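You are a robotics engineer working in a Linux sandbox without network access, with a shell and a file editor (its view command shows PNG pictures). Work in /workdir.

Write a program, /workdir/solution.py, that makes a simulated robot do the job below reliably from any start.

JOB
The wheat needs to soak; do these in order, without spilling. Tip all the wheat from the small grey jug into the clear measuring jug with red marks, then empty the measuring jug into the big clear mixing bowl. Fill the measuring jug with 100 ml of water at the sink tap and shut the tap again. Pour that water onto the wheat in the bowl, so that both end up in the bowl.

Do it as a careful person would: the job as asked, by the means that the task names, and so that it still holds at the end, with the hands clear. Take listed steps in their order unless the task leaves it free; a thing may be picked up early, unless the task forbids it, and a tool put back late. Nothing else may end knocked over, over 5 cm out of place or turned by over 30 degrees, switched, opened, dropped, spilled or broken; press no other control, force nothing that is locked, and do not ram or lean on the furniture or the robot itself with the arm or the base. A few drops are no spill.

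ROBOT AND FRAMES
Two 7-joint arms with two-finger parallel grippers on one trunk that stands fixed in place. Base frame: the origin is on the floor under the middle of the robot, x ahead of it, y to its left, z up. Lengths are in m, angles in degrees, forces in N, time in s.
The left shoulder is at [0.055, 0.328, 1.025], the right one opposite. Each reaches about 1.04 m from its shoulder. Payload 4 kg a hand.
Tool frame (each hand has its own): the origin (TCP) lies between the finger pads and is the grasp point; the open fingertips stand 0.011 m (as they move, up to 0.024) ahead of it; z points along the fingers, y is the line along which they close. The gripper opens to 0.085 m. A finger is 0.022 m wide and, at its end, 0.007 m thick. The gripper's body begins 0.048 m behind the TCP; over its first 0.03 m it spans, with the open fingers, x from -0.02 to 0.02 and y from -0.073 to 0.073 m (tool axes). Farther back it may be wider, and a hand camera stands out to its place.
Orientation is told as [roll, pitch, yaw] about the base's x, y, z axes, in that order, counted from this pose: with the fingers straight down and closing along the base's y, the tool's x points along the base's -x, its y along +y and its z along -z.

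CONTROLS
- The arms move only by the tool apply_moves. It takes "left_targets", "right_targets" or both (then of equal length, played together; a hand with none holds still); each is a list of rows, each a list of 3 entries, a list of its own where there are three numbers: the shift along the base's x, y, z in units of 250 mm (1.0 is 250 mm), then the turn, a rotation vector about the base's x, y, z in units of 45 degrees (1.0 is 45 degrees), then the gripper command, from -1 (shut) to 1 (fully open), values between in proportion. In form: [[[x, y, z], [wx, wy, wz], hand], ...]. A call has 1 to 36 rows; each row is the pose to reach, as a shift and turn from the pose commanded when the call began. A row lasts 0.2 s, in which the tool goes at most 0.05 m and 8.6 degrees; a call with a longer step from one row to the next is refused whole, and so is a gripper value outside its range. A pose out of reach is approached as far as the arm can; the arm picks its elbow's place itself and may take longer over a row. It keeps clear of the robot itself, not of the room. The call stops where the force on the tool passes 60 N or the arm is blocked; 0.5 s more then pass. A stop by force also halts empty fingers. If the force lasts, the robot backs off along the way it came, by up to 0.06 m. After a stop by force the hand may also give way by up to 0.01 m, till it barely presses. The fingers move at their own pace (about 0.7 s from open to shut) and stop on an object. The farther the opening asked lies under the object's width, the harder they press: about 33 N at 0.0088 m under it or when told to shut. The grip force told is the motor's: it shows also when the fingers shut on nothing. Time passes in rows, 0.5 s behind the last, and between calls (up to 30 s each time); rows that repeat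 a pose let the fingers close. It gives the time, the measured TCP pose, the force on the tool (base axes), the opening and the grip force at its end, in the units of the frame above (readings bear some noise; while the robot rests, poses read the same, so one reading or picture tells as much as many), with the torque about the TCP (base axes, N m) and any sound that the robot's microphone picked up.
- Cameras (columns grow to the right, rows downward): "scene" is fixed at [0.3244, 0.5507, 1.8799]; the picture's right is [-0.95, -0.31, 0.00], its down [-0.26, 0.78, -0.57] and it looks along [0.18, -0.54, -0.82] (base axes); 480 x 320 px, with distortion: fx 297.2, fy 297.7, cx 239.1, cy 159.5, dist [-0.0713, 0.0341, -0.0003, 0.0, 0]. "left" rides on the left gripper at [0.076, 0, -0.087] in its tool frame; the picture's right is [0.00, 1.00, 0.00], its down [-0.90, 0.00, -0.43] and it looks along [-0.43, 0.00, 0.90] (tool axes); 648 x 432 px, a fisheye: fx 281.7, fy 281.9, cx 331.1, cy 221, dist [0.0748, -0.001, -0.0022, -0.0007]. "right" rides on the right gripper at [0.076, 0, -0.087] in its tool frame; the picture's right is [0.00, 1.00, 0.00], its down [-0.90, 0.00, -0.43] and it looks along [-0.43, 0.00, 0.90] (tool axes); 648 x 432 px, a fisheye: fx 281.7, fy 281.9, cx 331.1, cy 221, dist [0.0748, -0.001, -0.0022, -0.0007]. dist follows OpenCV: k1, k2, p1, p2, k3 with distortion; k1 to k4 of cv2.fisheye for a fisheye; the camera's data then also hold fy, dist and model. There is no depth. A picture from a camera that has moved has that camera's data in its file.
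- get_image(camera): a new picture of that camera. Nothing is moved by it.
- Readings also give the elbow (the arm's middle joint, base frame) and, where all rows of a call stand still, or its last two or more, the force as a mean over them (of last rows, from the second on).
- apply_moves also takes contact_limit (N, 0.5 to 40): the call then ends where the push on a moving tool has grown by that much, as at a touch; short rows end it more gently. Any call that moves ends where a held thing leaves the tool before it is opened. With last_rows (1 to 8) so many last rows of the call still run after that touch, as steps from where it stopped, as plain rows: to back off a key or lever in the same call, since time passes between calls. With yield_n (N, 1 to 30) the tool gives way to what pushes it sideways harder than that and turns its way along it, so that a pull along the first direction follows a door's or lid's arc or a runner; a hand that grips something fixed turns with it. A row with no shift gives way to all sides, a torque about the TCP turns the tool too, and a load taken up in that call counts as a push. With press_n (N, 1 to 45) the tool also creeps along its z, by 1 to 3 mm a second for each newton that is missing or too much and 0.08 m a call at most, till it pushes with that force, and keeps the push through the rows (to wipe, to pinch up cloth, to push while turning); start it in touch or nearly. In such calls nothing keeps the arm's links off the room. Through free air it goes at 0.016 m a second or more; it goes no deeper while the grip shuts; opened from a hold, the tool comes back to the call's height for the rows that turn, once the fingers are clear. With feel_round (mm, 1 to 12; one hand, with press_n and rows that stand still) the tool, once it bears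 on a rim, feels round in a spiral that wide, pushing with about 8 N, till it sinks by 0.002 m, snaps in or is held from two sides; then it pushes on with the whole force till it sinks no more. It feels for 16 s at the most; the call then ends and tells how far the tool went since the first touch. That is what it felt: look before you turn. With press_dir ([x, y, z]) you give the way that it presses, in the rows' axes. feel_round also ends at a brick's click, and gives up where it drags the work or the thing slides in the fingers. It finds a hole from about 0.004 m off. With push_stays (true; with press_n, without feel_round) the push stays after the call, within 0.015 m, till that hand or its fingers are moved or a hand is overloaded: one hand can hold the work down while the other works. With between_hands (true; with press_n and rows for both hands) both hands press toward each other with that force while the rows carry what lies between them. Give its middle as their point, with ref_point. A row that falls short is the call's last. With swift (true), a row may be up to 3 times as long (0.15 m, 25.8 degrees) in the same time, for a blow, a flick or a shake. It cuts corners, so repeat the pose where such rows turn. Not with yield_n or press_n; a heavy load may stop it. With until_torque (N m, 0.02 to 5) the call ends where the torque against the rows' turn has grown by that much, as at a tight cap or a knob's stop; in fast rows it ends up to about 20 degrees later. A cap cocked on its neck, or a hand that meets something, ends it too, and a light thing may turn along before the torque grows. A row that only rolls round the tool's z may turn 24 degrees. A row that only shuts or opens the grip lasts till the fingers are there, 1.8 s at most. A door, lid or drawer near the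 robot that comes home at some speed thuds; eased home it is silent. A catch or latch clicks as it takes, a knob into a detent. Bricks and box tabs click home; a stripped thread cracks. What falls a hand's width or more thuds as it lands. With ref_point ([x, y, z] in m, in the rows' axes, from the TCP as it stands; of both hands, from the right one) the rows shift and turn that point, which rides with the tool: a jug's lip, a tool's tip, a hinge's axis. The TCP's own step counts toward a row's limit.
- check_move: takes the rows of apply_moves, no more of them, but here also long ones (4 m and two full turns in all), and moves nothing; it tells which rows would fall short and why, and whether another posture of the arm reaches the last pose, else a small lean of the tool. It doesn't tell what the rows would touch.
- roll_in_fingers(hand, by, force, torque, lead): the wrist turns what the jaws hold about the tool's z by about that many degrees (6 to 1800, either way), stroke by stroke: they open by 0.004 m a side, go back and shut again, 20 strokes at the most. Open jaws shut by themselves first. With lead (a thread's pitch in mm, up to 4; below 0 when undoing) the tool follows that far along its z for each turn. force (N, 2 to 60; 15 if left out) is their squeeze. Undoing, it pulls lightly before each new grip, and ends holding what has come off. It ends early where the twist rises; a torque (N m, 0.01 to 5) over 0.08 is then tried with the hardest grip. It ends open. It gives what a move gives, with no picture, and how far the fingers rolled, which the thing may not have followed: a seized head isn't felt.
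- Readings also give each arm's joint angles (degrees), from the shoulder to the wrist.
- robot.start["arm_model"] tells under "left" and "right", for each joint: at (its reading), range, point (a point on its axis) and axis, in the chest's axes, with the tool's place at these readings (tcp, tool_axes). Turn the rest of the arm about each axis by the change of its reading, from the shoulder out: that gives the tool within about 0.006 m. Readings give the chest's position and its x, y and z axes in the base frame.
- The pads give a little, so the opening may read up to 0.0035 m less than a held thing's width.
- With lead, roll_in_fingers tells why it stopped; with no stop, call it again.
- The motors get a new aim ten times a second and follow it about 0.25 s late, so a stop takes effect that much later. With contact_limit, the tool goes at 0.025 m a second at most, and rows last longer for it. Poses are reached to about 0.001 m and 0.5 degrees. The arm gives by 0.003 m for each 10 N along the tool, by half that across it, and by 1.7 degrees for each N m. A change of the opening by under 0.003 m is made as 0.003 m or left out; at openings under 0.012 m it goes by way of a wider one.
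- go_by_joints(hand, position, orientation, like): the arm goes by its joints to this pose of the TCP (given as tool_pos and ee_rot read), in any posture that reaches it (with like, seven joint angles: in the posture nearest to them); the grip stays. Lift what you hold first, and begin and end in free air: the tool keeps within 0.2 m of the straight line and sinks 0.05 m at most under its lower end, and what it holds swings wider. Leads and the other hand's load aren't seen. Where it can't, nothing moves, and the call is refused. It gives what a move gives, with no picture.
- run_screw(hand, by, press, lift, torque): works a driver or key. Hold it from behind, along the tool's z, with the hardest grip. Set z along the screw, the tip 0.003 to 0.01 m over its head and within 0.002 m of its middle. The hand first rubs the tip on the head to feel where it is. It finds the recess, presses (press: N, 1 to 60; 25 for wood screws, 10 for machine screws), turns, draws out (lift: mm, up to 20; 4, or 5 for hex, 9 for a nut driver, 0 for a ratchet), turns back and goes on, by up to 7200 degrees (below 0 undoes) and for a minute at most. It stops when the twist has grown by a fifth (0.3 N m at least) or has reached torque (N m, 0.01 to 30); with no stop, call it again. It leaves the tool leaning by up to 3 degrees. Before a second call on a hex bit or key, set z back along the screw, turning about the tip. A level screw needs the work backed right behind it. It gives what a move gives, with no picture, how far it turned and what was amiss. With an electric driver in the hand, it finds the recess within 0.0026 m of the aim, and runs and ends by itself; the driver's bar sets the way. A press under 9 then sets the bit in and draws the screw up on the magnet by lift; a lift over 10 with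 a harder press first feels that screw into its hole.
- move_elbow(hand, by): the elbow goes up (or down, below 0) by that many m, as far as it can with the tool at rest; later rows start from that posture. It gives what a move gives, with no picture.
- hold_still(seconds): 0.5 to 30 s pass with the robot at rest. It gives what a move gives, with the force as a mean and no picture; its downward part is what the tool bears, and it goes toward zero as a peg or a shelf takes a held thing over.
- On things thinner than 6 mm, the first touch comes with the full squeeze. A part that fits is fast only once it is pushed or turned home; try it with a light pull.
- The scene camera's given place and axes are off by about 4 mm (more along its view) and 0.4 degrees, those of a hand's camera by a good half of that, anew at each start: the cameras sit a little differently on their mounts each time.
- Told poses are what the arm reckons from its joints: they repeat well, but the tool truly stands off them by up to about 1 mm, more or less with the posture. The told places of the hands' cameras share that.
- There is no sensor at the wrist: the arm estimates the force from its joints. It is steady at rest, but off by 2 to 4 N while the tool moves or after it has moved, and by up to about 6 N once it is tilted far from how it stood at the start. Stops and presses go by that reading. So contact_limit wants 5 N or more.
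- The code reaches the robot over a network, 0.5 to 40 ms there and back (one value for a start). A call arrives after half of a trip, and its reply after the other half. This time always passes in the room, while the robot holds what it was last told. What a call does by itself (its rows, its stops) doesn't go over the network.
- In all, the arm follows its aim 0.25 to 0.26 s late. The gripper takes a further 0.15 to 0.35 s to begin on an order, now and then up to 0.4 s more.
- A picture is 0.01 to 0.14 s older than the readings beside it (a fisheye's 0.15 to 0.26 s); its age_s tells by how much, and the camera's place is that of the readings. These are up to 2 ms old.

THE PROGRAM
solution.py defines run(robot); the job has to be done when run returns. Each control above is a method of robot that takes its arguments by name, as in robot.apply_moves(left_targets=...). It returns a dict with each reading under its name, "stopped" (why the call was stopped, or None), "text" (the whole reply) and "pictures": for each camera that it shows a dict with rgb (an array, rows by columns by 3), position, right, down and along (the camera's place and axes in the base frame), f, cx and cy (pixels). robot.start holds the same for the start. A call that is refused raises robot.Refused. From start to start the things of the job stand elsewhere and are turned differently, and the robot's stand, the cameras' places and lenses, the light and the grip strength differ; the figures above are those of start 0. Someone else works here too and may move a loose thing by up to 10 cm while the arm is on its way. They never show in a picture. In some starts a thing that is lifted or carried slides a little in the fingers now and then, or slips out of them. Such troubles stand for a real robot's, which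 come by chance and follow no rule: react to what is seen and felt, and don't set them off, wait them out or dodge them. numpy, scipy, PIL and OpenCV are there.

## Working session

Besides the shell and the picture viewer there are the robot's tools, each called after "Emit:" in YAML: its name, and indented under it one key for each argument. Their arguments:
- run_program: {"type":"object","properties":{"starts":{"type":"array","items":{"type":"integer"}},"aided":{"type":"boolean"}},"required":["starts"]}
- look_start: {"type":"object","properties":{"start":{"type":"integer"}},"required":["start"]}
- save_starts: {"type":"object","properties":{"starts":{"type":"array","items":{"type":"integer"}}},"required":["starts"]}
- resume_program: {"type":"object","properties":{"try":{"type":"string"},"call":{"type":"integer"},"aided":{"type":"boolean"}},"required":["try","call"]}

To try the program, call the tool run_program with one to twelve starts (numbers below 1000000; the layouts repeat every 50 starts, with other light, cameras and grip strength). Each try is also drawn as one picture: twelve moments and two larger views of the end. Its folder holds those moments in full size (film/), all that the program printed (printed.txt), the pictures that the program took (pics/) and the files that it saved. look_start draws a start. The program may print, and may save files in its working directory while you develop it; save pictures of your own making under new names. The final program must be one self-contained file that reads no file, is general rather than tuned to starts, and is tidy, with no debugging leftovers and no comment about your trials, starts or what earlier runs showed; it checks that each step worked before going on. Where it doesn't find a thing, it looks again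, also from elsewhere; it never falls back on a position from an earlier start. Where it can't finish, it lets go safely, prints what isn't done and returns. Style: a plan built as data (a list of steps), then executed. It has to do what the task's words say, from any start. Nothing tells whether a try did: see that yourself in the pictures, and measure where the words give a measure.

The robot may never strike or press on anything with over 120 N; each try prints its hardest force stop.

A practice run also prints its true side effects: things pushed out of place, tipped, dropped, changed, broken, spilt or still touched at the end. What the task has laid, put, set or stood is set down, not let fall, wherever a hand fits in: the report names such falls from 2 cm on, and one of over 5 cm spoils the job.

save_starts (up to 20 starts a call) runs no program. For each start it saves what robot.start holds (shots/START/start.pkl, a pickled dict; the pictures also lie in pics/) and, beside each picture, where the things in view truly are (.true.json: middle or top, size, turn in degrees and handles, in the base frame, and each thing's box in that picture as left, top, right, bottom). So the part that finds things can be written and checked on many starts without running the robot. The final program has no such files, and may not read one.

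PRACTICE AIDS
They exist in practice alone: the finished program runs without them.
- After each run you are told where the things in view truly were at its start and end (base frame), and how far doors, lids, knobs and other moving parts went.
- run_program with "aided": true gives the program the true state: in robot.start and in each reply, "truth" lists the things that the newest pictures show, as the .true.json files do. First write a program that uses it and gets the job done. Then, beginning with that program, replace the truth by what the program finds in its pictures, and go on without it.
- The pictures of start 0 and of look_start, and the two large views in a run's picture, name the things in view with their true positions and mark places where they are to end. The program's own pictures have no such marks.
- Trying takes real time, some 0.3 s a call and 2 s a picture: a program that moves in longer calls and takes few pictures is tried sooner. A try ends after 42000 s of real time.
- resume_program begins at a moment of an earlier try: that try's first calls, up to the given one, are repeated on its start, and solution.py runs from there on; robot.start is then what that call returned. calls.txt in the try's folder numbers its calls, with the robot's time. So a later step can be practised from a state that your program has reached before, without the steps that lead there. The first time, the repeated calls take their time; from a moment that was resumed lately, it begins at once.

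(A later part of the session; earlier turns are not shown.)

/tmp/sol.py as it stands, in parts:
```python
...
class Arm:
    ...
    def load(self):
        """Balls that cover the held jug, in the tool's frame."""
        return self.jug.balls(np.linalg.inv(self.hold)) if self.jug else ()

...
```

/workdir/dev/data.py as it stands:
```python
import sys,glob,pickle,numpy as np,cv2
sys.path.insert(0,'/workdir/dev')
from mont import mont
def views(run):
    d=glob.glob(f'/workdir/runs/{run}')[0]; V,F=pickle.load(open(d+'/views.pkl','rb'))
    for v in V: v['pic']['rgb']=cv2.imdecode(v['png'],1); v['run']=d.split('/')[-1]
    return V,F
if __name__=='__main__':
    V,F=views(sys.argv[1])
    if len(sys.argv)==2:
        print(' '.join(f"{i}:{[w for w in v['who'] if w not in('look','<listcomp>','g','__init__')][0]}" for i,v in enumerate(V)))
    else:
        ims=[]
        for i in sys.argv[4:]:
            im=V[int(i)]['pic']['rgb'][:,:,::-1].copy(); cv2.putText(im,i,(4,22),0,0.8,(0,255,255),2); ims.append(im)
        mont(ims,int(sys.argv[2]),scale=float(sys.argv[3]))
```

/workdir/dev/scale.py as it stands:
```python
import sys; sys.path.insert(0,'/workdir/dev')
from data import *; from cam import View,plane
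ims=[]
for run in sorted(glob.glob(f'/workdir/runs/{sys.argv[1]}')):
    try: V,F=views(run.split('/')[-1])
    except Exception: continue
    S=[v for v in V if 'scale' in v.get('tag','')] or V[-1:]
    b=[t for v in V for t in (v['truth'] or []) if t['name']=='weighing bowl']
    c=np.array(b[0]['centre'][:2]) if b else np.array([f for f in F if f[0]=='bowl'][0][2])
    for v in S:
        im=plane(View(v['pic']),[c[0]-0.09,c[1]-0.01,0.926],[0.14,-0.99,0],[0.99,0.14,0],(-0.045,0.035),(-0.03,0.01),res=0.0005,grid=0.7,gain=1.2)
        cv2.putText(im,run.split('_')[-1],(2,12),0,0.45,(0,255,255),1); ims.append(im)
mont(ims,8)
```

Emit:
run_program:
  starts: [4,1,28,0,30,12]
  aided: true

```text
start 4: the program ran to its end; ended at 504 s after 252 calls; force stops 0; side effects: none; picture: runs/019_start4/film.png
truly, at the start (base frame, m): wheat cup middle [0.475, -0.332, 0.941], turned 103.0 degrees; measuring jug middle [0.484, -0.122, 0.975], turned 1.0 degrees; weighing bowl middle [0.76, -0.1, 0.996], turned -90.0 degrees; dishwasher start button middle [0.382, -0.4, 0.771], slid to -0.0 (shut 0.0, open 0.002); kettle switch middle [0.704, -0.261, 0.941], turned to 0.0 degrees (shut 0.0, open 14.0); dishwasher program dial middle [0.373, -0.15, 0.777], turned to 0.0 degrees (shut 0.0, open 240.0); tare button middle [0.664, -0.145, 0.926], slid to -0.0 (shut 0.0, open 0.003); kettle lid middle [0.779, -0.342, 1.118], turned to -0.0 degrees (shut 0.0, open 82.0); kettle middle [0.752, -0.348, 1.017], turned -165.0 degrees
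truly, at the end (base frame, m): wheat cup middle [0.48, -0.343, 0.941], turned -45.0 degrees; measuring jug middle [0.487, -0.139, 0.975], turned 41.0 degrees; weighing bowl middle [0.76, -0.1, 0.996], turned -90.0 degrees; kettle lid middle [0.779, -0.342, 1.118], turned to -0.0 degrees (shut 0.0, open 82.0); kettle switch middle [0.704, -0.261, 0.941], turned to 0.0 degrees (shut 0.0, open 14.0); postcard middle [0.635, -0.085, 1.6], turned -90.0 degrees; right lower cupboard flap middle [0.639, 0.353, 1.636], turned to 0.0 degrees (shut 0.0, open 85.0); tare button middle [0.664, -0.145, 0.926], slid to -0.0 (shut 0.0, open 0.003)
truly, parts that move: dishwasher start button slides from 0 (shut) to 2 (open) mm: -0 at the start, -0 to -0 on the way, -0 at the end; kettle switch turns from 0 (shut) to 14 (open) degrees: 0 at the start, 0 to 0 on the way, 0 at the end; dishwasher program dial turns from 0 (shut) to 240 (open) degrees: 0 at the start, 0 to 0 on the way, 0 at the end; tare button slides from 0 (shut) to 3 (open) mm: -0 at the start, -0 to -0 on the way, -0 at the end; kettle lid turns from 0 (shut) to 82 (open) degrees: -0 at the start, -0 to -0 on the way, -0 at the end; right lower cupboard flap turns from 0 (shut) to 85 (open) degrees: 0 at the start, 0 to 0 on the way, 0 at the end; washer lid turns from 0 (shut) to 95 (open) degrees: -0 at the start, -0 to -0 on the way, -0 at the end; kitchen tap spout turns from -15 (shut) to 55 (open) degrees: -0 at the start, -0.1 to 0.6 on the way, 0.5 at the end

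start 1: the program ran to its end; ended at 501 s after 220 calls; force stops 0; side effects: none; picture: runs/019_start1/film.png
truly, at the start (base frame, m): wheat cup middle [0.466, -0.421, 0.941], turned 116.0 degrees; measuring jug middle [0.462, -0.088, 0.975], turned -171.0 degrees; weighing bowl middle [0.71, -0.15, 0.996], turned -90.0 degrees; kettle switch middle [0.654, -0.311, 0.941], turned to 0.0 degrees (shut 0.0, open 14.0); tare button middle [0.614, -0.195, 0.926], slid to -0.0 (shut 0.0, open 0.003); kettle lid middle [0.729, -0.392, 1.118], turned to -0.0 degrees (shut 0.0, open 82.0); kettle middle [0.702, -0.398, 1.017], turned -165.0 degrees; dishwasher start button middle [0.332, -0.45, 0.771], slid to -0.0 (shut 0.0, open 0.002); dishwasher program dial middle [0.323, -0.2, 0.777], turned to 0.0 degrees (shut 0.0, open 240.0); kettle base middle [0.732, -0.39, 0.914], turned -165.0 degrees; dishwasher power button middle [0.332, -0.1, 0.771], slid to -0.0 (shut 0.0, open 0.002); kitchen scale middle [0.699, -0.152, 0.917], turned -82.0 degrees; kitchen tap spout middle [0.775, 0.205, 1.009], turned to -0.0 degrees (shut -15.0, open 55.0); lunch plate middle [0.63, 0.36, 0.768], turned -111.0 degrees
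truly, at the end (base frame, m): wheat cup middle [0.466, -0.421, 0.941], turned 116.0 degrees; measuring jug middle [0.462, -0.088, 0.975], turned -171.0 degrees; weighing bowl middle [0.71, -0.15, 0.996], turned -90.0 degrees; kettle lid middle [0.729, -0.392, 1.118], turned to -0.0 degrees (shut 0.0, open 82.0); postcard middle [0.585, -0.135, 1.6], turned -90.0 degrees; kettle switch middle [0.654, -0.311, 0.941], turned to 0.0 degrees (shut 0.0, open 14.0); tare button middle [0.614, -0.195, 0.926], slid to -0.0 (shut 0.0, open 0.003); right lower cupboard flap middle [0.589, 0.303, 1.636], turned to 0.0 degrees (shut 0.0, open 85.0)
truly, parts that move: kettle switch turns from 0 (shut) to 14 (open) degrees: 0 at the start, 0 to 0 on the way, 0 at the end; tare button slides from 0 (shut) to 3 (open) mm: -0 at the start, -0 to -0 on the way, -0 at the end; kettle lid turns from 0 (shut) to 82 (open) degrees: -0 at the start, -0 to -0 on the way, -0 at the end; dishwasher start button slides from 0 (shut) to 2 (open) mm: -0 at the start, -0 to -0 on the way, -0 at the end; dishwasher program dial turns from 0 (shut) to 240 (open) degrees: 0 at the start, 0 to 0 on the way, 0 at the end; dishwasher power button slides from 0 (shut) to 2 (open) mm: -0 at the start, -0 to -0 on the way, -0 at the end; kitchen tap spout turns from -15 (shut) to 55 (open) degrees: -0 at the start, -0 to -0 on the way, -0 at the end; right lower cupboard flap turns from 0 (shut) to 85 (open) degrees: 0 at the start, 0 to 0 on the way, 0 at the end

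start 28: the program ran to its end; ended at 504 s after 242 calls; force stops 0; side effects: none; picture: runs/019_start28/film.png
truly, at the start (base frame, m): wheat cup middle [0.447, -0.354, 0.941], turned 176.0 degrees; measuring jug middle [0.476, -0.186, 0.975], turned -115.0 degrees; weighing bowl middle [0.76, -0.2, 0.996], turned -90.0 degrees; dishwasher program dial middle [0.373, -0.25, 0.777], turned to 0.0 degrees (shut 0.0, open 240.0); tare button middle [0.664, -0.245, 0.926], slid to -0.0 (shut 0.0, open 0.003); kettle switch middle [0.704, -0.361, 0.941], turned to 0.0 degrees (shut 0.0, open 14.0); dishwasher start button middle [0.382, -0.5, 0.771], slid to -0.0 (shut 0.0, open 0.002); dishwasher power button middle [0.382, -0.15, 0.771], slid to -0.0 (shut 0.0, open 0.002); kettle lid middle [0.779, -0.442, 1.118], turned to -0.0 degrees (shut 0.0, open 82.0); kettle middle [0.752, -0.448, 1.017], turned -165.0 degrees
truly, at the end (base frame, m): wheat cup middle [0.482, -0.443, 0.941], turned -46.0 degrees; measuring jug middle [0.489, -0.236, 0.975], turned 41.0 degrees; weighing bowl middle [0.76, -0.2, 0.996], turned -90.0 degrees; kettle lid middle [0.779, -0.442, 1.118], turned to -0.0 degrees (shut 0.0, open 82.0); postcard middle [0.635, -0.185, 1.6], turned -90.0 degrees; kettle switch middle [0.704, -0.361, 0.941], turned to 0.0 degrees (shut 0.0, open 14.0); right lower cupboard flap middle [0.639, 0.253, 1.636], turned to 0.0 degrees (shut 0.0, open 85.0); tare button middle [0.664, -0.245, 0.926], slid to -0.0 (shut 0.0, open 0.003)
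truly, parts that move: dishwasher program dial turns from 0 (shut) to 240 (open) degrees: 0 at the start, 0 to 0 on the way, 0 at the end; tare button slides from 0 (shut) to 3 (open) mm: -0 at the start, -0 to -0 on the way, -0 at the end; kettle switch turns from 0 (shut) to 14 (open) degrees: 0 at the start, 0 to 0 on the way, 0 at the end; dishwasher start button slides from 0 (shut) to 2 (open) mm: -0 at the start, -0 to -0 on the way, -0 at the end; dishwasher power button slides from 0 (shut) to 2 (open) mm: -0 at the start, -0 to -0 on the way, -0 at the end; kettle lid turns from 0 (shut) to 82 (open) degrees: -0 at the start, -0 to -0 on the way, -0 at the end; right lower cupboard flap turns from 0 (shut) to 85 (open) degrees: 0 at the start, 0 to 0 on the way, 0 at the end; washer lid turns from 0 (shut) to 95 (open) degrees: -0 at the start, -0 to -0 on the way, -0 at the end

start 0: the program ran to its end; ended at 425 s after 188 calls; force stops 0; side effects: none; picture: runs/019_start0/film.png
truly, at the start (base frame, m): wheat cup middle [0.465, -0.344, 0.941], turned 120.0 degrees; measuring jug middle [0.491, -0.059, 0.975], turned -51.0 degrees; weighing bowl middle [0.76, -0.1, 0.996], turned -90.0 degrees; dishwasher start button middle [0.382, -0.4, 0.771], slid to -0.0 (shut 0.0, open 0.002); kettle switch middle [0.704, -0.261, 0.941], turned to 0.0 degrees (shut 0.0, open 14.0); dishwasher program dial middle [0.373, -0.15, 0.777], turned to 0.0 degrees (shut 0.0, open 240.0); tare button middle [0.664, -0.145, 0.926], slid to -0.0 (shut 0.0, open 0.003); kettle lid middle [0.779, -0.342, 1.118], turned to -0.0 degrees (shut 0.0, open 82.0); kettle middle [0.752, -0.348, 1.017], turned -165.0 degrees
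truly, at the end (base frame, m): wheat cup middle [0.485, -0.348, 0.941], turned -41.0 degrees; measuring jug middle [0.501, -0.143, 0.975], turned 38.0 degrees; weighing bowl middle [0.76, -0.1, 0.996], turned -90.0 degrees; kettle lid middle [0.779, -0.342, 1.118], turned to -0.0 degrees (shut 0.0, open 82.0); postcard middle [0.635, -0.085, 1.6], turned -90.0 degrees; kettle switch middle [0.704, -0.261, 0.941], turned to 0.0 degrees (shut 0.0, open 14.0); right lower cupboard flap middle [0.639, 0.353, 1.636], turned to 0.0 degrees (shut 0.0, open 85.0); tare button middle [0.664, -0.145, 0.926], slid to -0.0 (shut 0.0, open 0.003)
truly, parts that move: dishwasher start button slides from 0 (shut) to 2 (open) mm: -0 at the start, -0 to -0 on the way, -0 at the end; kettle switch turns from 0 (shut) to 14 (open) degrees: 0 at the start, 0 to 0 on the way, 0 at the end; dishwasher program dial turns from 0 (shut) to 240 (open) degrees: 0 at the start, 0 to 0 on the way, 0 at the end; tare button slides from 0 (shut) to 3 (open) mm: -0 at the start, -0 to -0 on the way, -0 at the end; kettle lid turns from 0 (shut) to 82 (open) degrees: -0 at the start, -0 to -0 on the way, -0 at the end; right lower cupboard flap turns from 0 (shut) to 85 (open) degrees: 0 at the start, 0 to 0 on the way, 0 at the end; toaster lever slides from 0 (shut) to 70 (open) mm: -0 at the start, -0 to -0 on the way, -0 at the end; washer lid turns from 0 (shut) to 95 (open) degrees: -0 at the start, -0 to -0 on the way, -0 at the end

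start 30: the program ran to its end; ended at 414 s after 190 calls; force stops 0; side effects: none; picture: runs/019_start30/film.png
truly, at the start (base frame, m): wheat cup middle [0.536, -0.392, 0.941], turned 132.0 degrees; measuring jug middle [0.536, -0.028, 0.975], turned -106.0 degrees; weighing bowl middle [0.86, -0.1, 0.996], turned -90.0 degrees; dishwasher start button middle [0.482, -0.4, 0.771], slid to -0.0 (shut 0.0, open 0.002); dishwasher program dial middle [0.473, -0.15, 0.777], turned to 0.0 degrees (shut 0.0, open 240.0)
truly, at the end (base frame, m): wheat cup middle [0.579, -0.341, 0.941], turned -40.0 degrees; measuring jug middle [0.594, -0.136, 0.975], turned 37.0 degrees; weighing bowl middle [0.86, -0.1, 0.996], turned -90.0 degrees; kettle lid middle [0.879, -0.342, 1.118], turned to -0.0 degrees (shut 0.0, open 82.0); kettle switch middle [0.804, -0.261, 0.941], turned to 0.0 degrees (shut 0.0, open 14.0); right lower cupboard flap middle [0.739, 0.353, 1.636], turned to 0.0 degrees (shut 0.0, open 85.0); tare button middle [0.764, -0.145, 0.926], slid to -0.0 (shut 0.0, open 0.003)
truly, parts that move: dishwasher start button slides from 0 (shut) to 2 (open) mm: -0 at the start, -0 to -0 on the way, -0 at the end; dishwasher program dial turns from 0 (shut) to 240 (open) degrees: 0 at the start, 0 to 0 on the way, 0 at the end; kettle lid turns from 0 (shut) to 82 (open) degrees: -0 at the start, -0 to -0 on the way, -0 at the end; kettle switch turns from 0 (shut) to 14 (open) degrees: 0 at the start, 0 to 0 on the way, 0 at the end; tare button slides from 0 (shut) to 3 (open) mm: -0 at the start, -0 to -0 on the way, -0 at the end; right lower cupboard flap turns from 0 (shut) to 85 (open) degrees: 0 at the start, 0 to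 0 on the way, 0 at the end; toaster lever slides from 0 (shut) to 70 (open) mm: -0 at the start, -0 to -0 on the way, -0 at the end; washer lid turns from 0 (shut) to 95 (open) degrees: -0 at the start, -0 to -0 on the way, -0 at the end

start 12: the program ran to its end; ended at 409 s after 184 calls; force stops 0; side effects: none; picture: runs/019_start12/film.png
truly, at the start (base frame, m): wheat cup middle [0.6, -0.346, 0.941], turned 87.0 degrees; measuring jug middle [0.598, -0.145, 0.975], turned -47.0 degrees; weighing bowl middle [0.86, -0.2, 0.996], turned -90.0 degrees; dishwasher program dial middle [0.473, -0.25, 0.777], turned to 0.0 degrees (shut 0.0, open 240.0); dishwasher start button middle [0.482, -0.5, 0.771], slid to -0.0 (shut 0.0, open 0.002); dishwasher power button middle [0.482, -0.15, 0.771], slid to -0.0 (shut 0.0, open 0.002); tare button middle [0.764, -0.245, 0.926], slid to -0.0 (shut 0.0, open 0.003)
truly, at the end (base frame, m): wheat cup middle [0.58, -0.44, 0.941], turned -47.0 degrees; measuring jug middle [0.602, -0.242, 0.975], turned 43.0 degrees; weighing bowl middle [0.86, -0.2, 0.996], turned -90.0 degrees; kettle lid middle [0.879, -0.442, 1.118], turned to -0.0 degrees (shut 0.0, open 82.0); postcard middle [0.735, -0.185, 1.6], turned -90.0 degrees; kettle switch middle [0.804, -0.361, 0.941], turned to 0.0 degrees (shut 0.0, open 14.0); right lower cupboard flap middle [0.739, 0.253, 1.636], turned to 0.0 degrees (shut 0.0, open 85.0); tare button middle [0.764, -0.245, 0.926], slid to -0.0 (shut 0.0, open 0.003)
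truly, parts that move: dishwasher program dial turns from 0 (shut) to 240 (open) degrees: 0 at the start, 0 to 0 on the way, 0 at the end; dishwasher start button slides from 0 (shut) to 2 (open) mm: -0 at the start, -0 to -0 on the way, -0 at the end; dishwasher power button slides from 0 (shut) to 2 (open) mm: -0 at the start, -0 to -0 on the way, -0 at the end; tare button slides from 0 (shut) to 3 (open) mm: -0 at the start, -0 to -0 on the way, -0 at the end; kettle lid turns from 0 (shut) to 82 (open) degrees: -0 at the start, -0 to -0 on the way, -0 at the end; kettle switch turns from 0 (shut) to 14 (open) degrees: 0 at the start, 0 to 0 on the way, 0 at the end; right lower cupboard flap turns from 0 (shut) to 85 (open) degrees: 0 at the start, 0 to 0 on the way, 0 at the end; washer lid turns from 0 (shut) to 95 (open) degrees: -0 at the start, -0 to -0 on the way, -0 at the end
```

```bash
cd /workdir; for s in 12 0 4; do echo == $s; head -1 runs/019_start$s/wall.txt; awk '{split($7,a,"="); if (a[2]>100) print}' runs/019_start$s/wall.txt; tail -1 runs/019_start$s/wall.txt; done; grep . runs/019_start1/printed.txt | cut -c1-170 | head -50; OMP_NUM_THREADS=1 python dev/scale.py '019_*'
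```

```text
== 12
05:07:41 n=1 apply_moves rows=6 t=0.0 dt=3.3 wall=22
06:07:59 n=167 apply_moves rows=30 t=361.1 dt=6.5 wall=459
06:13:37 n=184 go_by_joints rows=0 t=406.3 dt=2.9 wall=15
== 0
05:05:46 n=1 apply_moves rows=6 t=0.0 dt=3.3 wall=21
06:02:24 n=165 apply_moves rows=7 t=373.2 dt=1.9 wall=102
06:05:12 n=166 apply_moves rows=7 t=375.1 dt=2.0 wall=168
06:08:04 n=167 apply_moves rows=7 t=377.1 dt=2.0 wall=171
06:09:54 n=168 apply_moves rows=6 t=379.1 dt=1.8 wall=110
06:15:53 n=188 go_by_joints rows=0 t=421.4 dt=3.4 wall=17
== 4
05:05:48 n=1 apply_moves rows=6 t=0.0 dt=3.5 wall=22
05:43:36 n=116 apply_moves rows=30 t=214.3 dt=6.5 wall=455
05:45:23 n=117 apply_moves rows=6 t=220.8 dt=1.7 wall=107
05:47:28 n=118 apply_moves rows=25 t=222.5 dt=5.5 wall=125
06:09:40 n=180 apply_moves rows=30 t=349.9 dt=6.5 wall=260
06:28:33 n=234 apply_moves rows=30 t=455.0 dt=6.5 wall=355
06:34:25 n=252 go_by_joints rows=0 t=501.1 dt=3.2 wall=18
    find_corner [0, 1] t 0.0  [-4. -2.] 
   begin right n=5 t=15.0 q=[1, -28, -1, 98, 1, 70, -2] w=0.0852 z=1.2698 F=[1.4, -0.7, 0.2]
   begin left n=7 t=22.9 q=[-1, -23, -25, 93, 7, 72, -26] w=0.0852 z=1.2699 F=[-1.5, -0.2, 1.7]
    find_corner [2, 3] t 22.9  [1. 0.] 
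done: find the sink
    find_bowl [2, 3] t 22.9  [-1.  1.] 
    brown 3 [-0.12 -0.11 -0.08] >.35: 0.0
    find_jug [2, 3] t 22.9  measuring jug err 2mm/1d [0.7, 0.59]
    find_jug [2, 3] t 22.9  grey jug err 4mm/1d [0.59, 0.84]
done: find the bowl and the jugs
   begin right n=11 t=36.3 q=[20, 12, 6, 88, -13, 66, 26] w=0.0404 z=1.0925 F=[1.7, -1.2, -0.2]
    confirm_jug [4] t 37.6 NONE measuring jug err None prior 2mm/1d [0.53]
   begin right n=16 t=42.0 q=[6, -27, 7, 97, -4, 70, 11] w=0.0404 z=1.2699 F=[0.5, -0.8, -0.8]
    find_jug [5, 6] t 42.0  measuring jug err 2mm/0d [0.69, 0.58]
   grip right n=17 t=42.0 q=[6, -27, 7, 97, -4, 70, 11] w=0.0404 z=1.2699 F=[0.5, -0.8, -0.8]
   begin right n=18 t=52.2 q=[22, 11, 8, 88, -13, 66, 27] w=0.0404 z=1.0926 F=[1.8, -1.7, -0.3]
    confirm_jug [7] t 53.5 NONE measuring jug err None prior 2mm/0d [0.53]
   begin right n=23 t=58.1 q=[6, -27, 7, 97, -5, 71, 12] w=0.0404 z=1.2702 F=[2.3, -1.4, 0.6]
    find_jug [8, 9] t 58.1  measuring jug err 2mm/0d [0.7, 0.58]
   grip right n=24 t=58.1 q=[6, -27, 7, 97, -5, 71, 12] w=0.0404 z=1.2702 F=[2.3, -1.4, 0.6]
   begin right n=25 t=68.7 q=[22, 12, 7, 88, -13, 66, 27] w=0.0404 z=1.0922 F=[0.6, -0.7, -1.8]
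    confirm_jug [10] t 70.0 NONE measuring jug err None prior 2mm/0d [0.54]
   begin right n=30 t=74.6 q=[6, -27, 7, 97, -4, 71, 11] w=0.0404 z=1.2701 F=[1.3, -2.9, -0.8]
    find_jug [11, 12] t 74.6  measuring jug err 2mm/0d [0.69, 0.59]
   grip right n=31 t=74.6 q=[6, -27, 7, 97, -4, 71, 11] w=0.0404 z=1.2701 F=[1.3, -2.9, -0.8]
   begin right n=32 t=83.9 q=[22, 11, 8, 88, -14, 66, 28] w=0.0404 z=1.0931 F=[0.5, -0.1, -1.4]
    confirm_jug [13] t 85.2 NONE measuring jug err None prior 2mm/0d [0.51]
   begin right n=37 t=89.6 q=[6, -27, 7, 97, -5, 71, 12] w=0.0404 z=1.2702 F=[1.9, -0.6, -0.7]
    find_jug [14, 15] t 89.6  measuring jug err 2mm/0d [0.71, 0.58]
   grip right n=38 t=89.6 q=[6, -27, 7, 97, -5, 71, 12] w=0.0404 z=1.2702 F=[1.9, -0.6, -0.7]
   begin right n=39 t=100.7 q=[22, 12, 8, 88, -14, 66, 28] w=0.0404 z=1.0926 F=[1.5, -1.6, 0.0]
    confirm_jug [16] t 102.0 NONE measuring jug err None prior 2mm/0d [0.52]
   begin right n=44 t=106.4 q=[5, -27, 7, 97, -5, 71, 12] w=0.0404 z=1.2698 F=[1.9, -0.4, -0.2]
    find_jug [17, 18] t 106.4  measuring jug err 2mm/0d [0.69, 0.58]
   grip right n=45 t=106.4 q=[5, -27, 7, 97, -5, 71, 12] w=0.0404 z=1.2698 F=[1.9, -0.4, -0.2]
   begin right n=46 t=114.8 q=[22, 11, 7, 88, -13, 66, 27] w=0.0404 z=1.0926 F=[2.0, 0.8, -1.1]
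    confirm_jug [19] t 116.2 NONE measuring jug err None prior 2mm/0d [0.53]
   begin right n=51 t=120.8 q=[6, -27, 7, 97, -5, 70, 12] w=0.0404 z=1.2700 F=[1.9, -0.1, 1.3]
    find_jug [20, 21] t 120.8  measuring jug err 2mm/0d [0.7, 0.54]
   grip right n=52 t=120.8 q=[6, -27, 7, 97, -5, 70, 12] w=0.0404 z=1.2700 F=[1.9, -0.1, 1.3]
   begin right n=53 t=131.2 q=[21, 12, 7, 88, -13, 66, 27] w=0.0404 z=1.0926 F=[1.8, -1.0, -1.2]
    confirm_jug [22] t 132.5 NONE measuring jug err None prior 2mm/0d [0.51]
   begin right n=58 t=137.2 q=[5, -27, 6, 97, -4, 71, 11] w=0.0404 z=1.2702 F=[2.0, -2.2, -0.5]
    find_jug [23, 24] t 137.2  measuring jug err 3mm/0d [0.71, 0.59]
   grip right n=59 t=137.2 q=[5, -27, 6, 97, -4, 71, 11] w=0.0404 z=1.2702 F=[2.0, -2.2, -0.5]
   begin right n=60 t=149.5 q=[22, 12, 8, 88, -13, 66, 27] w=0.0404 z=1.0929 F=[1.3, -1.1, -0.7]
    confirm_jug [25] t 150.8 NONE measuring jug err None prior 3mm/0d [0.53]
   begin right n=65 t=155.3 q=[5, -27, 6, 97, -5, 71, 12] w=0.0404 z=1.2701 F=[1.7, -0.7, 1.4]
    find_jug [26, 27] t 155.3  measuring jug err 2mm/0d [0.7, 0.59]
   grip right n=66 t=155.3 q=[5, -27, 6, 97, -5, 71, 12] w=0.0404 z=1.2701 F=[1.7, -0.7, 1.4]
```

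View /tmp/a.png

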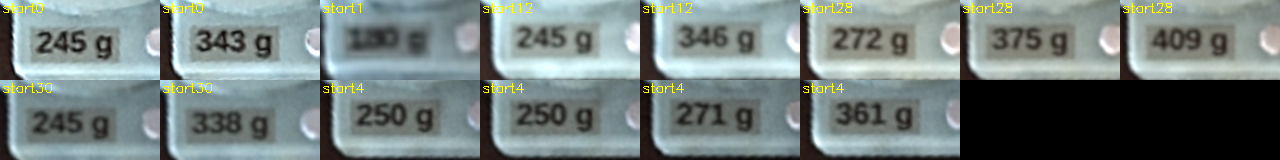

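```bash
cd /workdir; cat > dev/flows.py <<'E'
import pickle,sys,numpy as np
def fills(run):
    _,L=pickle.load(open(f'/workdir/runs/{run}/log.pkl','rb')); out=[]; cur=None
    for i,(n,name,kw,_,r) in enumerate(L):
        at_tap=r['right_tool_pos'][1]>0.05 and r['right_gripper_width']<0.013 and r['right_tool_pos'][2]<1.09
        if at_tap:
            if cur is None: cur=[]; out.append(cur)
            cur.append((name,len(kw.get('right_targets',[])),r))
        else: cur=None
    return out
if __name__=='__main__':
  for run in sys.argv[1:]:
    lev=[f[2:4] for f in pickle.load(open(f'/workdir/runs/{run}/views.pkl','rb'))[1] if f[0]=='lever']
    for c in fills(run):
        t0=c[0][2]['t']; F0=np.array(c[0][2].get('left_mean force',c[0][2]['left_ft_force'])); z0=c[0][2]['right_tool_pos'][2]
        print('==',run,t0,z0,'lever',[(round(t-t0,1),a[0]) for t,a in lev if t0<=t<=c[-1][2]['t']])
        s=''
        for name,rows,r in c[1:]:
            F=np.array(r.get('left_mean force',r['left_ft_force']))-F0
            s+=(f"\n  [{rows}r {r['t']-t0:.1f} dz{(r['right_tool_pos'][2]-z0)*1000:.1f}]" if rows else f" {r['t']-t0:.1f}:{-F[2]/0.00981:.0f}"+(f"({F[0]:.1f},{F[1]:.1f})" if np.hypot(*(F-Fp)[:2])>0.08 else ''))
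            Fp=F
        print(s[1:] if s[0]=='\n' else s)
E
sed -i 's/^        s=.*$/        s=""; Fp=np.zeros(3)/' dev/flows.py; python dev/flows.py 019_start4 019_start28 019_start0 019_start12 019_start30
```

```text
== 019_start4 155.7 1.055 lever [(1.0, -0.0), (4.1, 2.9), (9.2, 2.9), (15.3, 3.0), (20.2, -0.0)]
 1.0:2 2.1:2
  [2r 3.1 dz4.9] 4.1:-15(0.5,0.9) 5.1:-8 6.1:-3 7.2:-5 8.2:-2 9.2:2 10.2:2 11.2:8 12.2:14 13.3:20 14.3:24 15.3:28 16.3:31 17.3:38 18.3:44
  [2r 19.2 dz0.0] 20.2:49 21.3:50
  [2r 22.4 dz0.0]
  [2r 23.3 dz0.0]
== 019_start4 300.4 1.0552 lever [(1.0, -0.0), (4.3, 2.9), (9.2, -0.0)]
 1.0:-0 2.1:-0
  [2r 3.2 dz4.3] 4.3:15(0.4,-0.3) 5.3:23 6.3:28 7.3:22
  [2r 8.2 dz-0.3] 9.2:-25(0.1,-0.3) 10.3:-25
  [2r 11.4 dz-0.3]
  [2r 12.3 dz-0.3]
== 019_start4 403.1 1.0551 lever [(1.0, -0.0), (4.1, 6.4), (9.2, 6.4), (11.3, -0.0)]
 1.0:-3 2.0:-4
  [2r 3.1 dz10.0] 4.1:10(-0.0,-0.1) 5.1:19 6.1:30 7.1:42 8.2:55 9.2:74(0.2,-0.0)
  [3r 10.3 dz-0.2] 11.3:73(0.3,0.4) 12.3:71
  [2r 13.5 dz-0.2]
  [2r 14.4 dz-0.2]
== 019_start28 175.0 1.0549 lever [(1.0, -0.0), (4.1, 4.6), (9.2, 4.6), (15.2, -0.0)]
 1.0:1 2.1:-2
  [2r 3.1 dz7.2] 4.1:2 5.1:5 6.2:9 7.2:18 8.2:28 9.2:36 10.2:44 11.2:53 12.2:60 13.3:67
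  [2r 14.2 dz0.0] 15.2:100 16.2:100
  [2r 17.3 dz0.0]
  [2r 18.3 dz0.0]
== 019_start28 292.6 1.0551 lever [(1.0, -0.0), (4.3, 11.5), (8.5, -0.0)]
 1.0:2 2.1:4
  [3r 3.3 dz17.3] 4.3:37 5.3:57 6.3:80
  [3r 7.4 dz-0.4] 8.5:64 9.5:66
  [2r 10.6 dz-0.4]
  [2r 11.5 dz-0.3]
== 019_start28 404.9 1.0548 lever [(1.0, -0.0), (4.0, 4.8), (8.0, -0.0)]
 1.0:-0 2.0:1
  [2r 3.0 dz7.8] 4.0:16 5.1:21 6.1:28
  [2r 7.0 dz0.0] 8.0:39(-0.2,0.4) 9.0:41
  [2r 10.2 dz0.0]
  [2r 11.2 dz0.1]
== 019_start0 309.1 1.0552 lever [(1.9, 3.2), (7.1, 3.2), (13.3, 3.2)]
  [2r 0.9 dz5.2] 1.9:15(0.0,-0.0) 3.0:30 4.0:29 5.0:20 6.1:27 7.1:33 8.2:40 9.2:44 10.2:48 11.2:53 12.3:59 13.3:65 14.4:70 15.4:74 16.4:80 17.4:84 18.5:90
  [8r 20.6 dz0.1]
  [2r 21.5 dz0.0]
  [2r 22.5 dz0.1]
== 019_start12 302.4 1.0547 lever [(1.9, 2.9), (6.9, 3.0), (13.0, 3.1)]
  [2r 0.9 dz4.8] 1.9:21(-0.1,-0.1) 2.9:30 3.9:36 4.9:37 5.9:41 6.9:46 8.0:47 9.0:51 10.0:56 11.0:60 12.0:65 13.0:69 14.0:74 15.0:78 16.0:86 17.0:92 18.0:96 19.1:102 20.1:109 21.1:112
  [6r 22.8 dz0.2]
  [2r 23.7 dz0.2]
  [2r 24.6 dz0.2]
== 019_start30 290.7 1.056 lever [(2.1, 2.6), (7.2, 2.7), (13.3, 2.7)]
  [2r 1.1 dz4.3] 2.1:-7 3.1:-3 4.1:3 5.1:7 6.2:4 7.2:5 8.2:11 9.2:18 10.2:21 11.2:25 12.3:30 13.3:33 14.3:40 15.4:41 16.4:47 17.4:51 18.4:55 19.4:56 20.4:59 21.4:66 22.4:71 23.5:74
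  [7r 25.6 dz-0.3]
  [2r 26.5 dz-0.3]
  [2r 27.4 dz-0.2]
```

```bash
cd /workdir; cat dev/p5_vision.py
```

```text
# ---------------------------------------------------------------- seeing
# A thing is found where the edges of its model, drawn into the pictures, run along edges there.

BLURS = (0.0, 1.5, 3.5)  # pixels; from a close fit to a wide search
FINGER_EDGES = 0.001 * np.array([  # the ends of straight edges of one open finger, in the tool's frame
    ((9.9, 50.3, 8.0), (9.9, 50.5, -24.0)), ((9.9, 44.7, 8.0), (9.9, 44.7, -24.0)),
    ((9.9, 45.1, 10.8), (9.9, 49.7, 10.4)), ((9.9, 45.1, -25.4), (9.9, 49.7, -25.4)),
    ((-12.1, 43.8, 9.4), (-12.1, 43.4, -20.0)), ((2.9, 45.1, 16.7), (-10.1, 43.9, 13.8)),
    ((17.9, 41.0, -35.9), (17.9, 18.6, -61.8)), ((17.9, 49.8, -41.8), (17.9, 38.6, -56.5)),
    ((12.4, 73.4, -41.8), (12.4, 69.8, -67.7)), ((12.4, 61.2, -42.8), (12.4, 58.1, -67.7)),
    ((13.9, 7.6, -50.6), (13.9, 14.1, -50.4))])


class View:
    """A picture with its camera, and how strongly edges run in each direction in it."""

    def __init__(self, picture, tool=None, opening=None, mount=(0, 0, 0)):
        self.rgb, self.eye = picture['rgb'], picture['position'] + (0 if tool is None else tool[:3, :3] @ mount)
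        self.axes = np.array([picture['right'], picture['down'], picture['along']])
        self.focus, self.middle = np.array([picture['f'], picture['fy']]), np.array([picture['cx'], picture['cy']])
        self.bend, self.fisheye = picture['dist'], picture['model'] == 'fisheye'
        self.free = self.unhidden(tool, opening)
        image = cv2.GaussianBlur(np.log(self.rgb.astype(np.float32) + 15), (0, 0), 0.9)
        gx, gy = cv2.Scharr(image, -1, 1, 0), cv2.Scharr(image, -1, 0, 1)
        tensor = np.stack([(gy * gy - gx * gx).sum(2), (-2 * gx * gy).sum(2), (gx * gx + gy * gy).sum(2)], 2)
        tensor = cv2.GaussianBlur(tensor, (0, 0), 0.7)
        grain = np.percentile(tensor[..., 2][self.free > 0], 25)
        field = np.dstack([tensor[..., :2] / (tensor[..., 2:] + 6 * grain), np.ones_like(self.free)]) * self.free[..., None]
        self.fields = [cv2.GaussianBlur(field, (0, 0), blur) if blur else field for blur in BLURS]

    def project(self, points):
        q = (points - self.eye) @ self.axes.T
        r, k = np.hypot(q[..., 0], q[..., 1]) + 1e-9, self.bend
        t = np.arctan2(r, q[..., 2]) if self.fisheye else r / np.maximum(q[..., 2], 1e-3)
        t = np.minimum(t, 1.7)
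        return q[..., :2] * (t * (1 + t * t * (k[0] + t * t * (k[1] + t * t * k[2] * self.fisheye))) / r)[..., None] * self.focus + self.middle

    def unhidden(self, tool, opening):
        """Pixels that show the room, not the hand or the lens's dark border."""
        free = np.zeros(self.rgb.shape[:2], np.float32)
        cv2.circle(free, np.round(self.middle).astype(int).tolist(), 345, 1, -1)
        if tool is None:
            return free
        pad, ahead = opening / 2, 0.013 * (1 - (opening / OPEN) ** 2)
        outlines = [  # half the width in x, and corners in y and z
            (0.013, [(pad + y, ahead + z) for y in (-0.001, 0.011) for z in (-0.03, 0.013)]),
            (0.019, [(pad, ahead - 0.033), (pad + 0.01, ahead - 0.029), (pad + 0.033, ahead - 0.038), (0.066, -0.08), (0.0, -0.08), (0.0, -0.05)])]
        for half, corners in outlines:
            for side in (-1, 1):
                solid = np.array([(x, side * y, z) for x in (-half, half) for y, z in corners])
                pixels = self.project(place(tool, np.linspace(solid[:, None], solid[None], 5).reshape(-1, 3)))
                cv2.fillConvexPoly(free, cv2.convexHull(pixels.astype(np.int32)), 0)
        return free

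    def sample(self, image, pixels):
        flat = pixels.astype(np.float32).reshape(-1, pixels.shape[-2], 2)
        parts = [cv2.remap(image, part, None, cv2.INTER_LINEAR) for part in np.array_split(flat, len(flat) // 30000 + 1)]
        return np.concatenate(parts).reshape(*pixels.shape[:-1], -1)

    def support(self, points, tangents, blur):
        """For each point, how well an edge runs along its tangent (-1 to 1), and whether it is in sight."""
        pixels = self.project(points)
        u, v = np.moveaxis(self.project(points + 0.001 * tangents) - pixels, -1, 0)
        field = self.sample(self.fields[blur], pixels)
        return (field[..., 0] * (u * u - v * v) + field[..., 1] * 2 * u * v) / (u * u + v * v + 1e-9), field[..., 2]


def grid(*spans):
    return np.stack(np.meshgrid(*spans, indexing='ij'), -1).reshape(-1, len(spans))


def around(reach, step):
    return np.arange(-round(reach / step), round(reach / step) + 1) * step


def peaks(guesses, scores, apart, count):
    """The best guesses that lie apart from each other."""
    found, scores = [], scores.copy()
    for _ in range(count):
        found.append(guesses[scores.argmax()])
        scores[(np.abs(guesses - found[-1]) < apart).all(1)] = -np.inf
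    return found


def climb(score, guess, steps):
    """Refine a guess on ever finer grids; gives it with its score."""
    for blur, shrink in ((1, 1.0), (1, 0.5), (0, 0.4), (0, 0.2)):
        guesses = guess + grid(*[around(2 * step, step) for step in steps]) * shrink
        scores = score(guesses, blur)
        guess = guesses[scores.argmax()]
    return guess, scores.max()


def find_mount(picture, tool):
    """How far a hand's camera sits off its told place, from where it shows the open fingers."""
    view, edges = View(picture), np.concatenate([FINGER_EDGES, FINGER_EDGES * (1, -1, 1)])
    points = np.linspace(edges[:, 0], edges[:, 1], 7).reshape(-1, 3)
    tangents = np.tile(unit(edges[:, 1] - edges[:, 0]), (7, 1)) @ tool[:3, :3].T

    def score(guesses, blur):
        return view.support(place(tool, points - guesses[:, None]), tangents, blur)[0].mean(1)

    guesses = grid(*[around(0.008, 0.001)] * 3)
    mount, quality = climb(score, guesses[score(guesses, 2).argmax()], [0.0006] * 3)
    return mount if quality > 0.45 else np.zeros(3)


def find_outline(views, points, tangents, near, reach):
    """Where a flat outline lies, within a reach of a place; gives that and its mean support."""
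    def score(guesses, blur):
        moved = points + np.pad(guesses, ((0, 0), (0, 1)))[:, None]
        return sum(view.support(moved, tangents, blur)[0].mean(1) for view in views)

    guesses = near + grid(around(reach, 0.008), around(reach, 0.008))
    best = max((climb(score, guess, (0.003, 0.003)) for guess in peaks(guesses, score(guesses, 2), 0.02, 4)), key=lambda fit: fit[1])[0]
    support, sight = np.sum([view.support((points + np.append(best, 0))[None], tangents, 0) for view in views], (0, 2, 3))
    return best, support / max(sight, 0.3 * len(points))


def find_corner(views, near, reach):
    """The corner of the sink's top, from the edges of the counter and the basins."""
    lines = [np.linspace((*a, COUNTER), (*b, COUNTER), int(np.linalg.norm(np.subtract(a, b)) / 0.025)) for a, b in KITCHEN_EDGES]
    tangents = np.vstack([unit(np.gradient(line, axis=0)) for line in lines])
    corner, quality = find_outline(views, np.vstack(lines), tangents, near, reach)
    return corner if quality > 0.35 else None


def find_bowl(views, near):
    angles = np.arange(0, 360, 5.0)
    middle, quality = find_outline(views, (BOWL_RADIUS - 0.002) * bearing(angles) + BOWL_RIM * Z, bearing(angles + 90), near, 0.12)
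    return middle if quality > 0.35 else None


def outline(jug, eyes, whole=True):
    """The edges of a jug as seen from some places in its frame: points, tangents and weights.

    Without whole, only those that stay the same however it is turned.
    """
    radii, heights = np.array(jug.wall).T
    parts = []

    def add(points, tangents, weight, shown=1.0):
        points = np.broadcast_to(points, (len(eyes), *points.shape[-2:]))
        parts.append((points, np.broadcast_to(tangents, points.shape), np.broadcast_to(shown * weight / points.shape[1], points.shape[:2])))

    angles = np.arange(0, 360, 5.0 if whole else 12.0)
    spout = (jug.lip - radii[-1]) * np.clip(1 - np.abs(angles - 180) / jug.spout, 0, 1) ** 1.5 * whole
    rim = (radii[-1] - 0.0005 + spout)[:, None] * bearing(angles) + jug.height * Z
    add(rim, unit(np.roll(rim, -1, 0) - np.roll(rim, 1, 0)), 3.0)

    angles = np.arange(0, 360, 15.0)
    facing = (unit(eyes[:, :2]) @ bearing(angles)[:, :2].T > 0) * (eyes[:, 2:] < 1.5 * np.hypot(eyes[:, :1], eyes[:, 1:2]))
    add(radii[0] * bearing(angles) + 0.002 * Z, bearing(angles + 90), 1.0, facing if jug.opaque else 1.0)

    z = np.linspace(0.003, jug.height - 0.003, 12)
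    r = np.interp(z, heights, radii)
    slope = np.gradient(r, z)
    cosine = (r + slope * (eyes[:, 2:] - z)) / np.hypot(eyes[:, :1], eyes[:, 1:2])
    for side in (-1, 1):
        angles = np.degrees(np.arctan2(eyes[:, 1:2], eyes[:, :1]) + side * np.arccos(np.clip(cosine, -1, 1)))
        points = r[:, None] * bearing(angles) + z[:, None] * Z
        add(points, unit(np.cross(bearing(angles) - slope[:, None] * Z, points - eyes[:, None])), 0.75, np.abs(cosine) < 1)

    if whole:
        knots = np.array([(x, 0, z) for x, z in jug.handle])
        line = np.vstack([np.linspace(a, b, 3, endpoint=False) for a, b in zip(knots, knots[1:])])
        along = unit(np.gradient(line, axis=0))
        across = unit(np.cross(along, line - eyes[:, None]) + 1e-9)
        reach = np.hypot(jug.section[0] * np.hypot(across[..., 0], across[..., 2]), jug.section[1] * across[..., 1])
        for side in (-1, 1):
            points = line + side * reach[..., None] * across
            add(points, along, 1.5, ~behind(jug, points, eyes) if jug.opaque else 1.0)
    return [np.concatenate(part, 1) for part in zip(*parts)]


def behind(jug, points, eyes):
    """Whether a jug's body lies between points and the eye."""
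    way = points[..., None, :] + unit(eyes[:, None] - points)[..., None, :] * np.arange(0.01, 0.13, 0.01)[:, None]
    return ((np.hypot(way[..., 0], way[..., 1]) < jug.radius - 0.002) & (way[..., 2] < jug.height)).any(-1)


def agreement(jug, view, poses, blur, whole=True):
    """For some poses of a jug: the support of its edges in a view, and how much of them is in sight."""
    axes, origins = poses[:, :3, :3].transpose(0, 2, 1), poses[:, :3, 3]
    points, tangents, weights = outline(jug, (axes @ (view.eye - origins)[..., None])[..., 0], whole)
    support, sight = view.support(points @ axes + origins[:, None], tangents @ axes, blur)
    return (support * weights).sum(1), (sight * weights).sum(1)


def likeness(jug, view, at):
    """How well a view bears out a jug at a pose, from 0 to 1."""
    support, sight = agreement(jug, view, at[None], 0)
    return support[0] / max(sight[0], 4.0)


def poses_from(shifts, turns):
    poses = np.tile(np.eye(4), (len(shifts), 1, 1))
    poses[:, :3, :3], poses[:, :3, 3] = Rotation.from_rotvec(np.radians(turns)).as_matrix(), shifts
    return poses


def fit_standing(jug, views, xs, ys):
    """The best pose of a jug that stands on a patch of the counter."""
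    def score(guesses, blur, whole=True):
        poses = poses_from(guesses * (1, 1, 0) + COUNTER * Z, guesses * Z)
        return sum(agreement(jug, view, poses, blur, whole)[0] for view in views)

    spots, fits = grid(xs, ys, [0.0]), []
    for spot in peaks(spots, score(spots, 2, False), (0.015, 0.015, 1), 6):
        spots = spot + grid(around(0.006, 0.002), around(0.006, 0.002), [0.0])
        turns = spots[score(spots, 1, False).argmax()] + grid([0.0], [0.0], np.arange(-180, 180, 3.0))
        fits += [climb(score, guess, (0.002, 0.002, 2.0)) for guess in peaks(turns, score(turns, 1), (1, 1, 20), 2)]
    return standing(*max(fits, key=lambda fit: fit[1])[0])


def find_jug(jug, views, corner):
    """A jug's pose on the counter; the fewer the views, the clearer they have to show it."""
    found = fit_standing(jug, views, corner[0] + np.arange(-0.10, 0.24, 0.006), corner[1] + np.arange(-0.56, 0.14, 0.006))
    clear = sorted(likeness(jug, view, found) for view in views)[::-1]
    return found if clear[0] > 0.62 or (len(clear) > 1 and clear[1] > 0.42) else None


def confirm_jug(jug, view, near):
    """A jug's pose, if a view shows it close to where it was expected."""
    found = fit_standing(jug, [view], near[0, 3] + around(0.024, 0.004), near[1, 3] + around(0.024, 0.004))
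    distance, turn = gap(found, near)
    return found if likeness(jug, view, found) > 0.48 and distance < 0.025 and turn < 20 else None


def find_hold(jug, view, tool):
    """The tool's pose in the frame of a jug that it holds by the handle, where that may have slid and turned."""
    grasp = pose((jug.bar[0], 0, jug.bar[1]))

    def poses(guesses):
        return tool @ np.linalg.inv(jug.hook) @ grasp @ poses_from(guesses[:, :3], guesses[:, 3:]) @ np.linalg.inv(grasp)

    def score(guesses, blur):
        return agreement(jug, view, poses(guesses), blur)[0] - 0.1 * ((guesses / (0.004, 0.02, 0.02, 20, 20, 6)) ** 2).sum(1)

    guesses, fits = grid([0.0], around(0.016, 0.004), around(0.02, 0.004), around(24, 4), around(24, 4), [0.0]), []
    steps = np.array([0.002, 0.002, 0.002, 2, 2, 2]) * grid(*[(-1, 0, 1)] * 6)
    for guess in peaks(guesses, score(guesses, 2), (1, 0.009, 0.009, 9, 9, 1), 4):
        for blur, shrink in ((2, 1), (1, 1), (1, 0.7), (1, 0.5), (1, 0.5), (0, 0.3)):
            scores = score(guess + shrink * steps, blur)
            guess = guess + shrink * steps[scores.argmax()]
        fits.append((scores.max(), poses(guess[None])[0]))
    found = max(fits, key=lambda fit: fit[0])[1]
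    return np.linalg.inv(found) @ tool if likeness(jug, view, found) > 0.44 else None


def brownness(view, middle, radius):
    """For the spots of a level disc, how much more red than blue they show: about 0.3 for wheat."""
    spots = grid(around(radius, 0.002), around(radius, 0.002), [0.0])
    pixels = view.project(middle + spots[np.linalg.norm(spots, axis=1) <= radius])
    red, _, blue = view.sample(cv2.GaussianBlur(view.rgb.astype(np.float32), (0, 0), 1.0), pixels).T
    return (red - blue) / (red + blue + 4)
```

```bash
cd /workdir; cat dev/sol.py dev/evalv.py; grep . runs/019_start1/printed.txt | grep -v -E 'begin|grip|find_jug|confirm' | cut -c1-200
```

```text
import sys,glob,pickle; sys.path.insert(0,'/workdir/dev')
src=''.join(open(f).read() for f in sorted(glob.glob('/workdir/dev/p[1-9]_*.py')))
exec(compile(src,'sol','exec'))
from data import views as _views,mont
def views(run):
    V,F=_views(run)
    T=[v for v in V if v['tool'] is not None]
    m={'left':find_mount(T[0]['pic'],T[0]['tool']),'right':find_mount(T[1]['pic'],T[1]['tool'])}
    L={e[0]:e[4] for e in pickle.load(open(glob.glob(f'/workdir/runs/{run}')[0]+'/log.pkl','rb'))[1]}
    for i,v in enumerate(V):
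        if v['tool'] is None: v['side']='scene'; v['mount']=None; continue
        k=[n for n in L if n<=v['n']]
        v['side']=('left' if np.linalg.norm(np.array(L[max(k)]['left_tool_pos'])-v['tool'][:3,3])<1e-3 else 'right') if k else ('left' if v['tool'][1,3]>0 else 'right')
        v['mount']=m[v['side']]
    return V,F
NAMES={'grey jug':('wheat cup',0.023),'measuring jug':('measuring jug',0.0147)}
JUGS={'grey jug':GREY,'measuring jug':MEASURING}
def truth(v,jug):
    n,o=NAMES[jug.name]; t=[t for t in v['truth'] or [] if t['name']==n]
    if not t: return None
    t=t[0]; c=np.array(t['centre'])-o*bearing(t['yaw']); return standing(c[0],c[1],t['yaw'])
def mk(v):
    if 'view' not in v: v['view']=View(v['pic'],v['tool'],v['opening'],v['mount'])
    return v['view']
def draw(view,jug=None,T=None,crop=None,gain=1.8,mask=True):
    im=np.clip(view.rgb[:,:,::-1]*gain,0,255).astype(np.uint8).copy()
    if mask: im[view.free==0]=im[view.free==0]//2+np.array([40,0,0],np.uint8)
    if jug is None: return im
    P,t,w=outline(jug,place(np.linalg.inv(T),view.eye)[None]); P=place(T,P[0])[w[0]>0]; uv=view.project(P)
    if crop:
        lo,hi=uv.min(0),uv.max(0); c=(lo+hi)/2; s=crop/(1.2*(hi-lo).max())
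        M=np.array([[s,0,crop/2-s*c[0]],[0,s,crop/2-s*c[1]]]); im=cv2.warpAffine(im,M,(crop,crop),flags=cv2.INTER_CUBIC); uv=uv*s+M[:,2]
    for p in uv: cv2.circle(im,np.round(p).astype(int).tolist(),1,(0,255,0),-1)
    return im
import sys; sys.path.insert(0,'/workdir/dev')
from sol import *
import time
def err(T,T0): return f'{np.round((T-T0)[:2,3]*1000).astype(int)} {wrap(yaw_of(T)-yaw_of(T0)):.0f}'
for r in sys.argv[1:]:
    V,F=views(r); b=[t for v in V for t in v['truth'] or [] if t['name']=='weighing bowl'][0]; c=np.array(b['centre'][:2])-BOWL_PLACE
    out=[r]
    for f in F:
        W=[mk(V[i]) for i in f[1]]; t0=time.time()
        if f[0]=='corner':
            lines = [np.linspace((*a, COUNTER), (*b, COUNTER), int(np.linalg.norm(np.subtract(a, b)) / 0.025)) for a, b in KITCHEN_EDGES]
            tg = np.vstack([unit(np.gradient(line, axis=0)) for line in lines])
            k,q=find_outline(W,np.vstack(lines),tg,np.array([0.5,-0.04]),0.25); out.append(f'corner {np.round((k-c)*1000).astype(int)} q{q:.2f}')
        if f[0]=='bowl':
            a=np.arange(0,360,5.); k,q=find_outline(W,(BOWL_RADIUS-0.002)*bearing(a)+BOWL_RIM*Z,bearing(a+90),c+BOWL_PLACE,0.12); out.append(f'bowl {np.round((k-c-BOWL_PLACE)*1000).astype(int)} q{q:.2f}')
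        if f[0]=='find':
            jug=JUGS[f[2]]; T0=[truth(V[i],jug) for i in f[1] if truth(V[i],jug) is not None][-1]
            xs,ys=c[0]+np.arange(-0.10,0.24,0.006),c[1]+np.arange(-0.56,0.14,0.006)
            T,q=fit_jug(jug,W,xs,ys); dt=time.time()-t0
            T2,q2=fit_jug(jug,W,xs,ys[np.abs(ys-T0[1,3])>0.025])
            out.append(f'{jug.name[:4]} {err(T,T0)} q{q.round(2)} wrong{q2.round(2)} {dt:.0f}s')
    print(' | '.join(out),flush=True)
    find_corner [0, 1] t 0.0  [-4. -2.] 
    find_corner [2, 3] t 22.9  [1. 0.] 
done: find the sink
    find_bowl [2, 3] t 22.9  [-1.  1.] 
    brown 3 [-0.12 -0.11 -0.08] >.35: 0.0
done: find the bowl and the jugs
trouble (stand the jugs ready): the jugs do not stay where they are put
trouble (stand the jugs ready): the jugs do not stay where they are put
trouble (stand the jugs ready): the jugs do not stay where they are put
```

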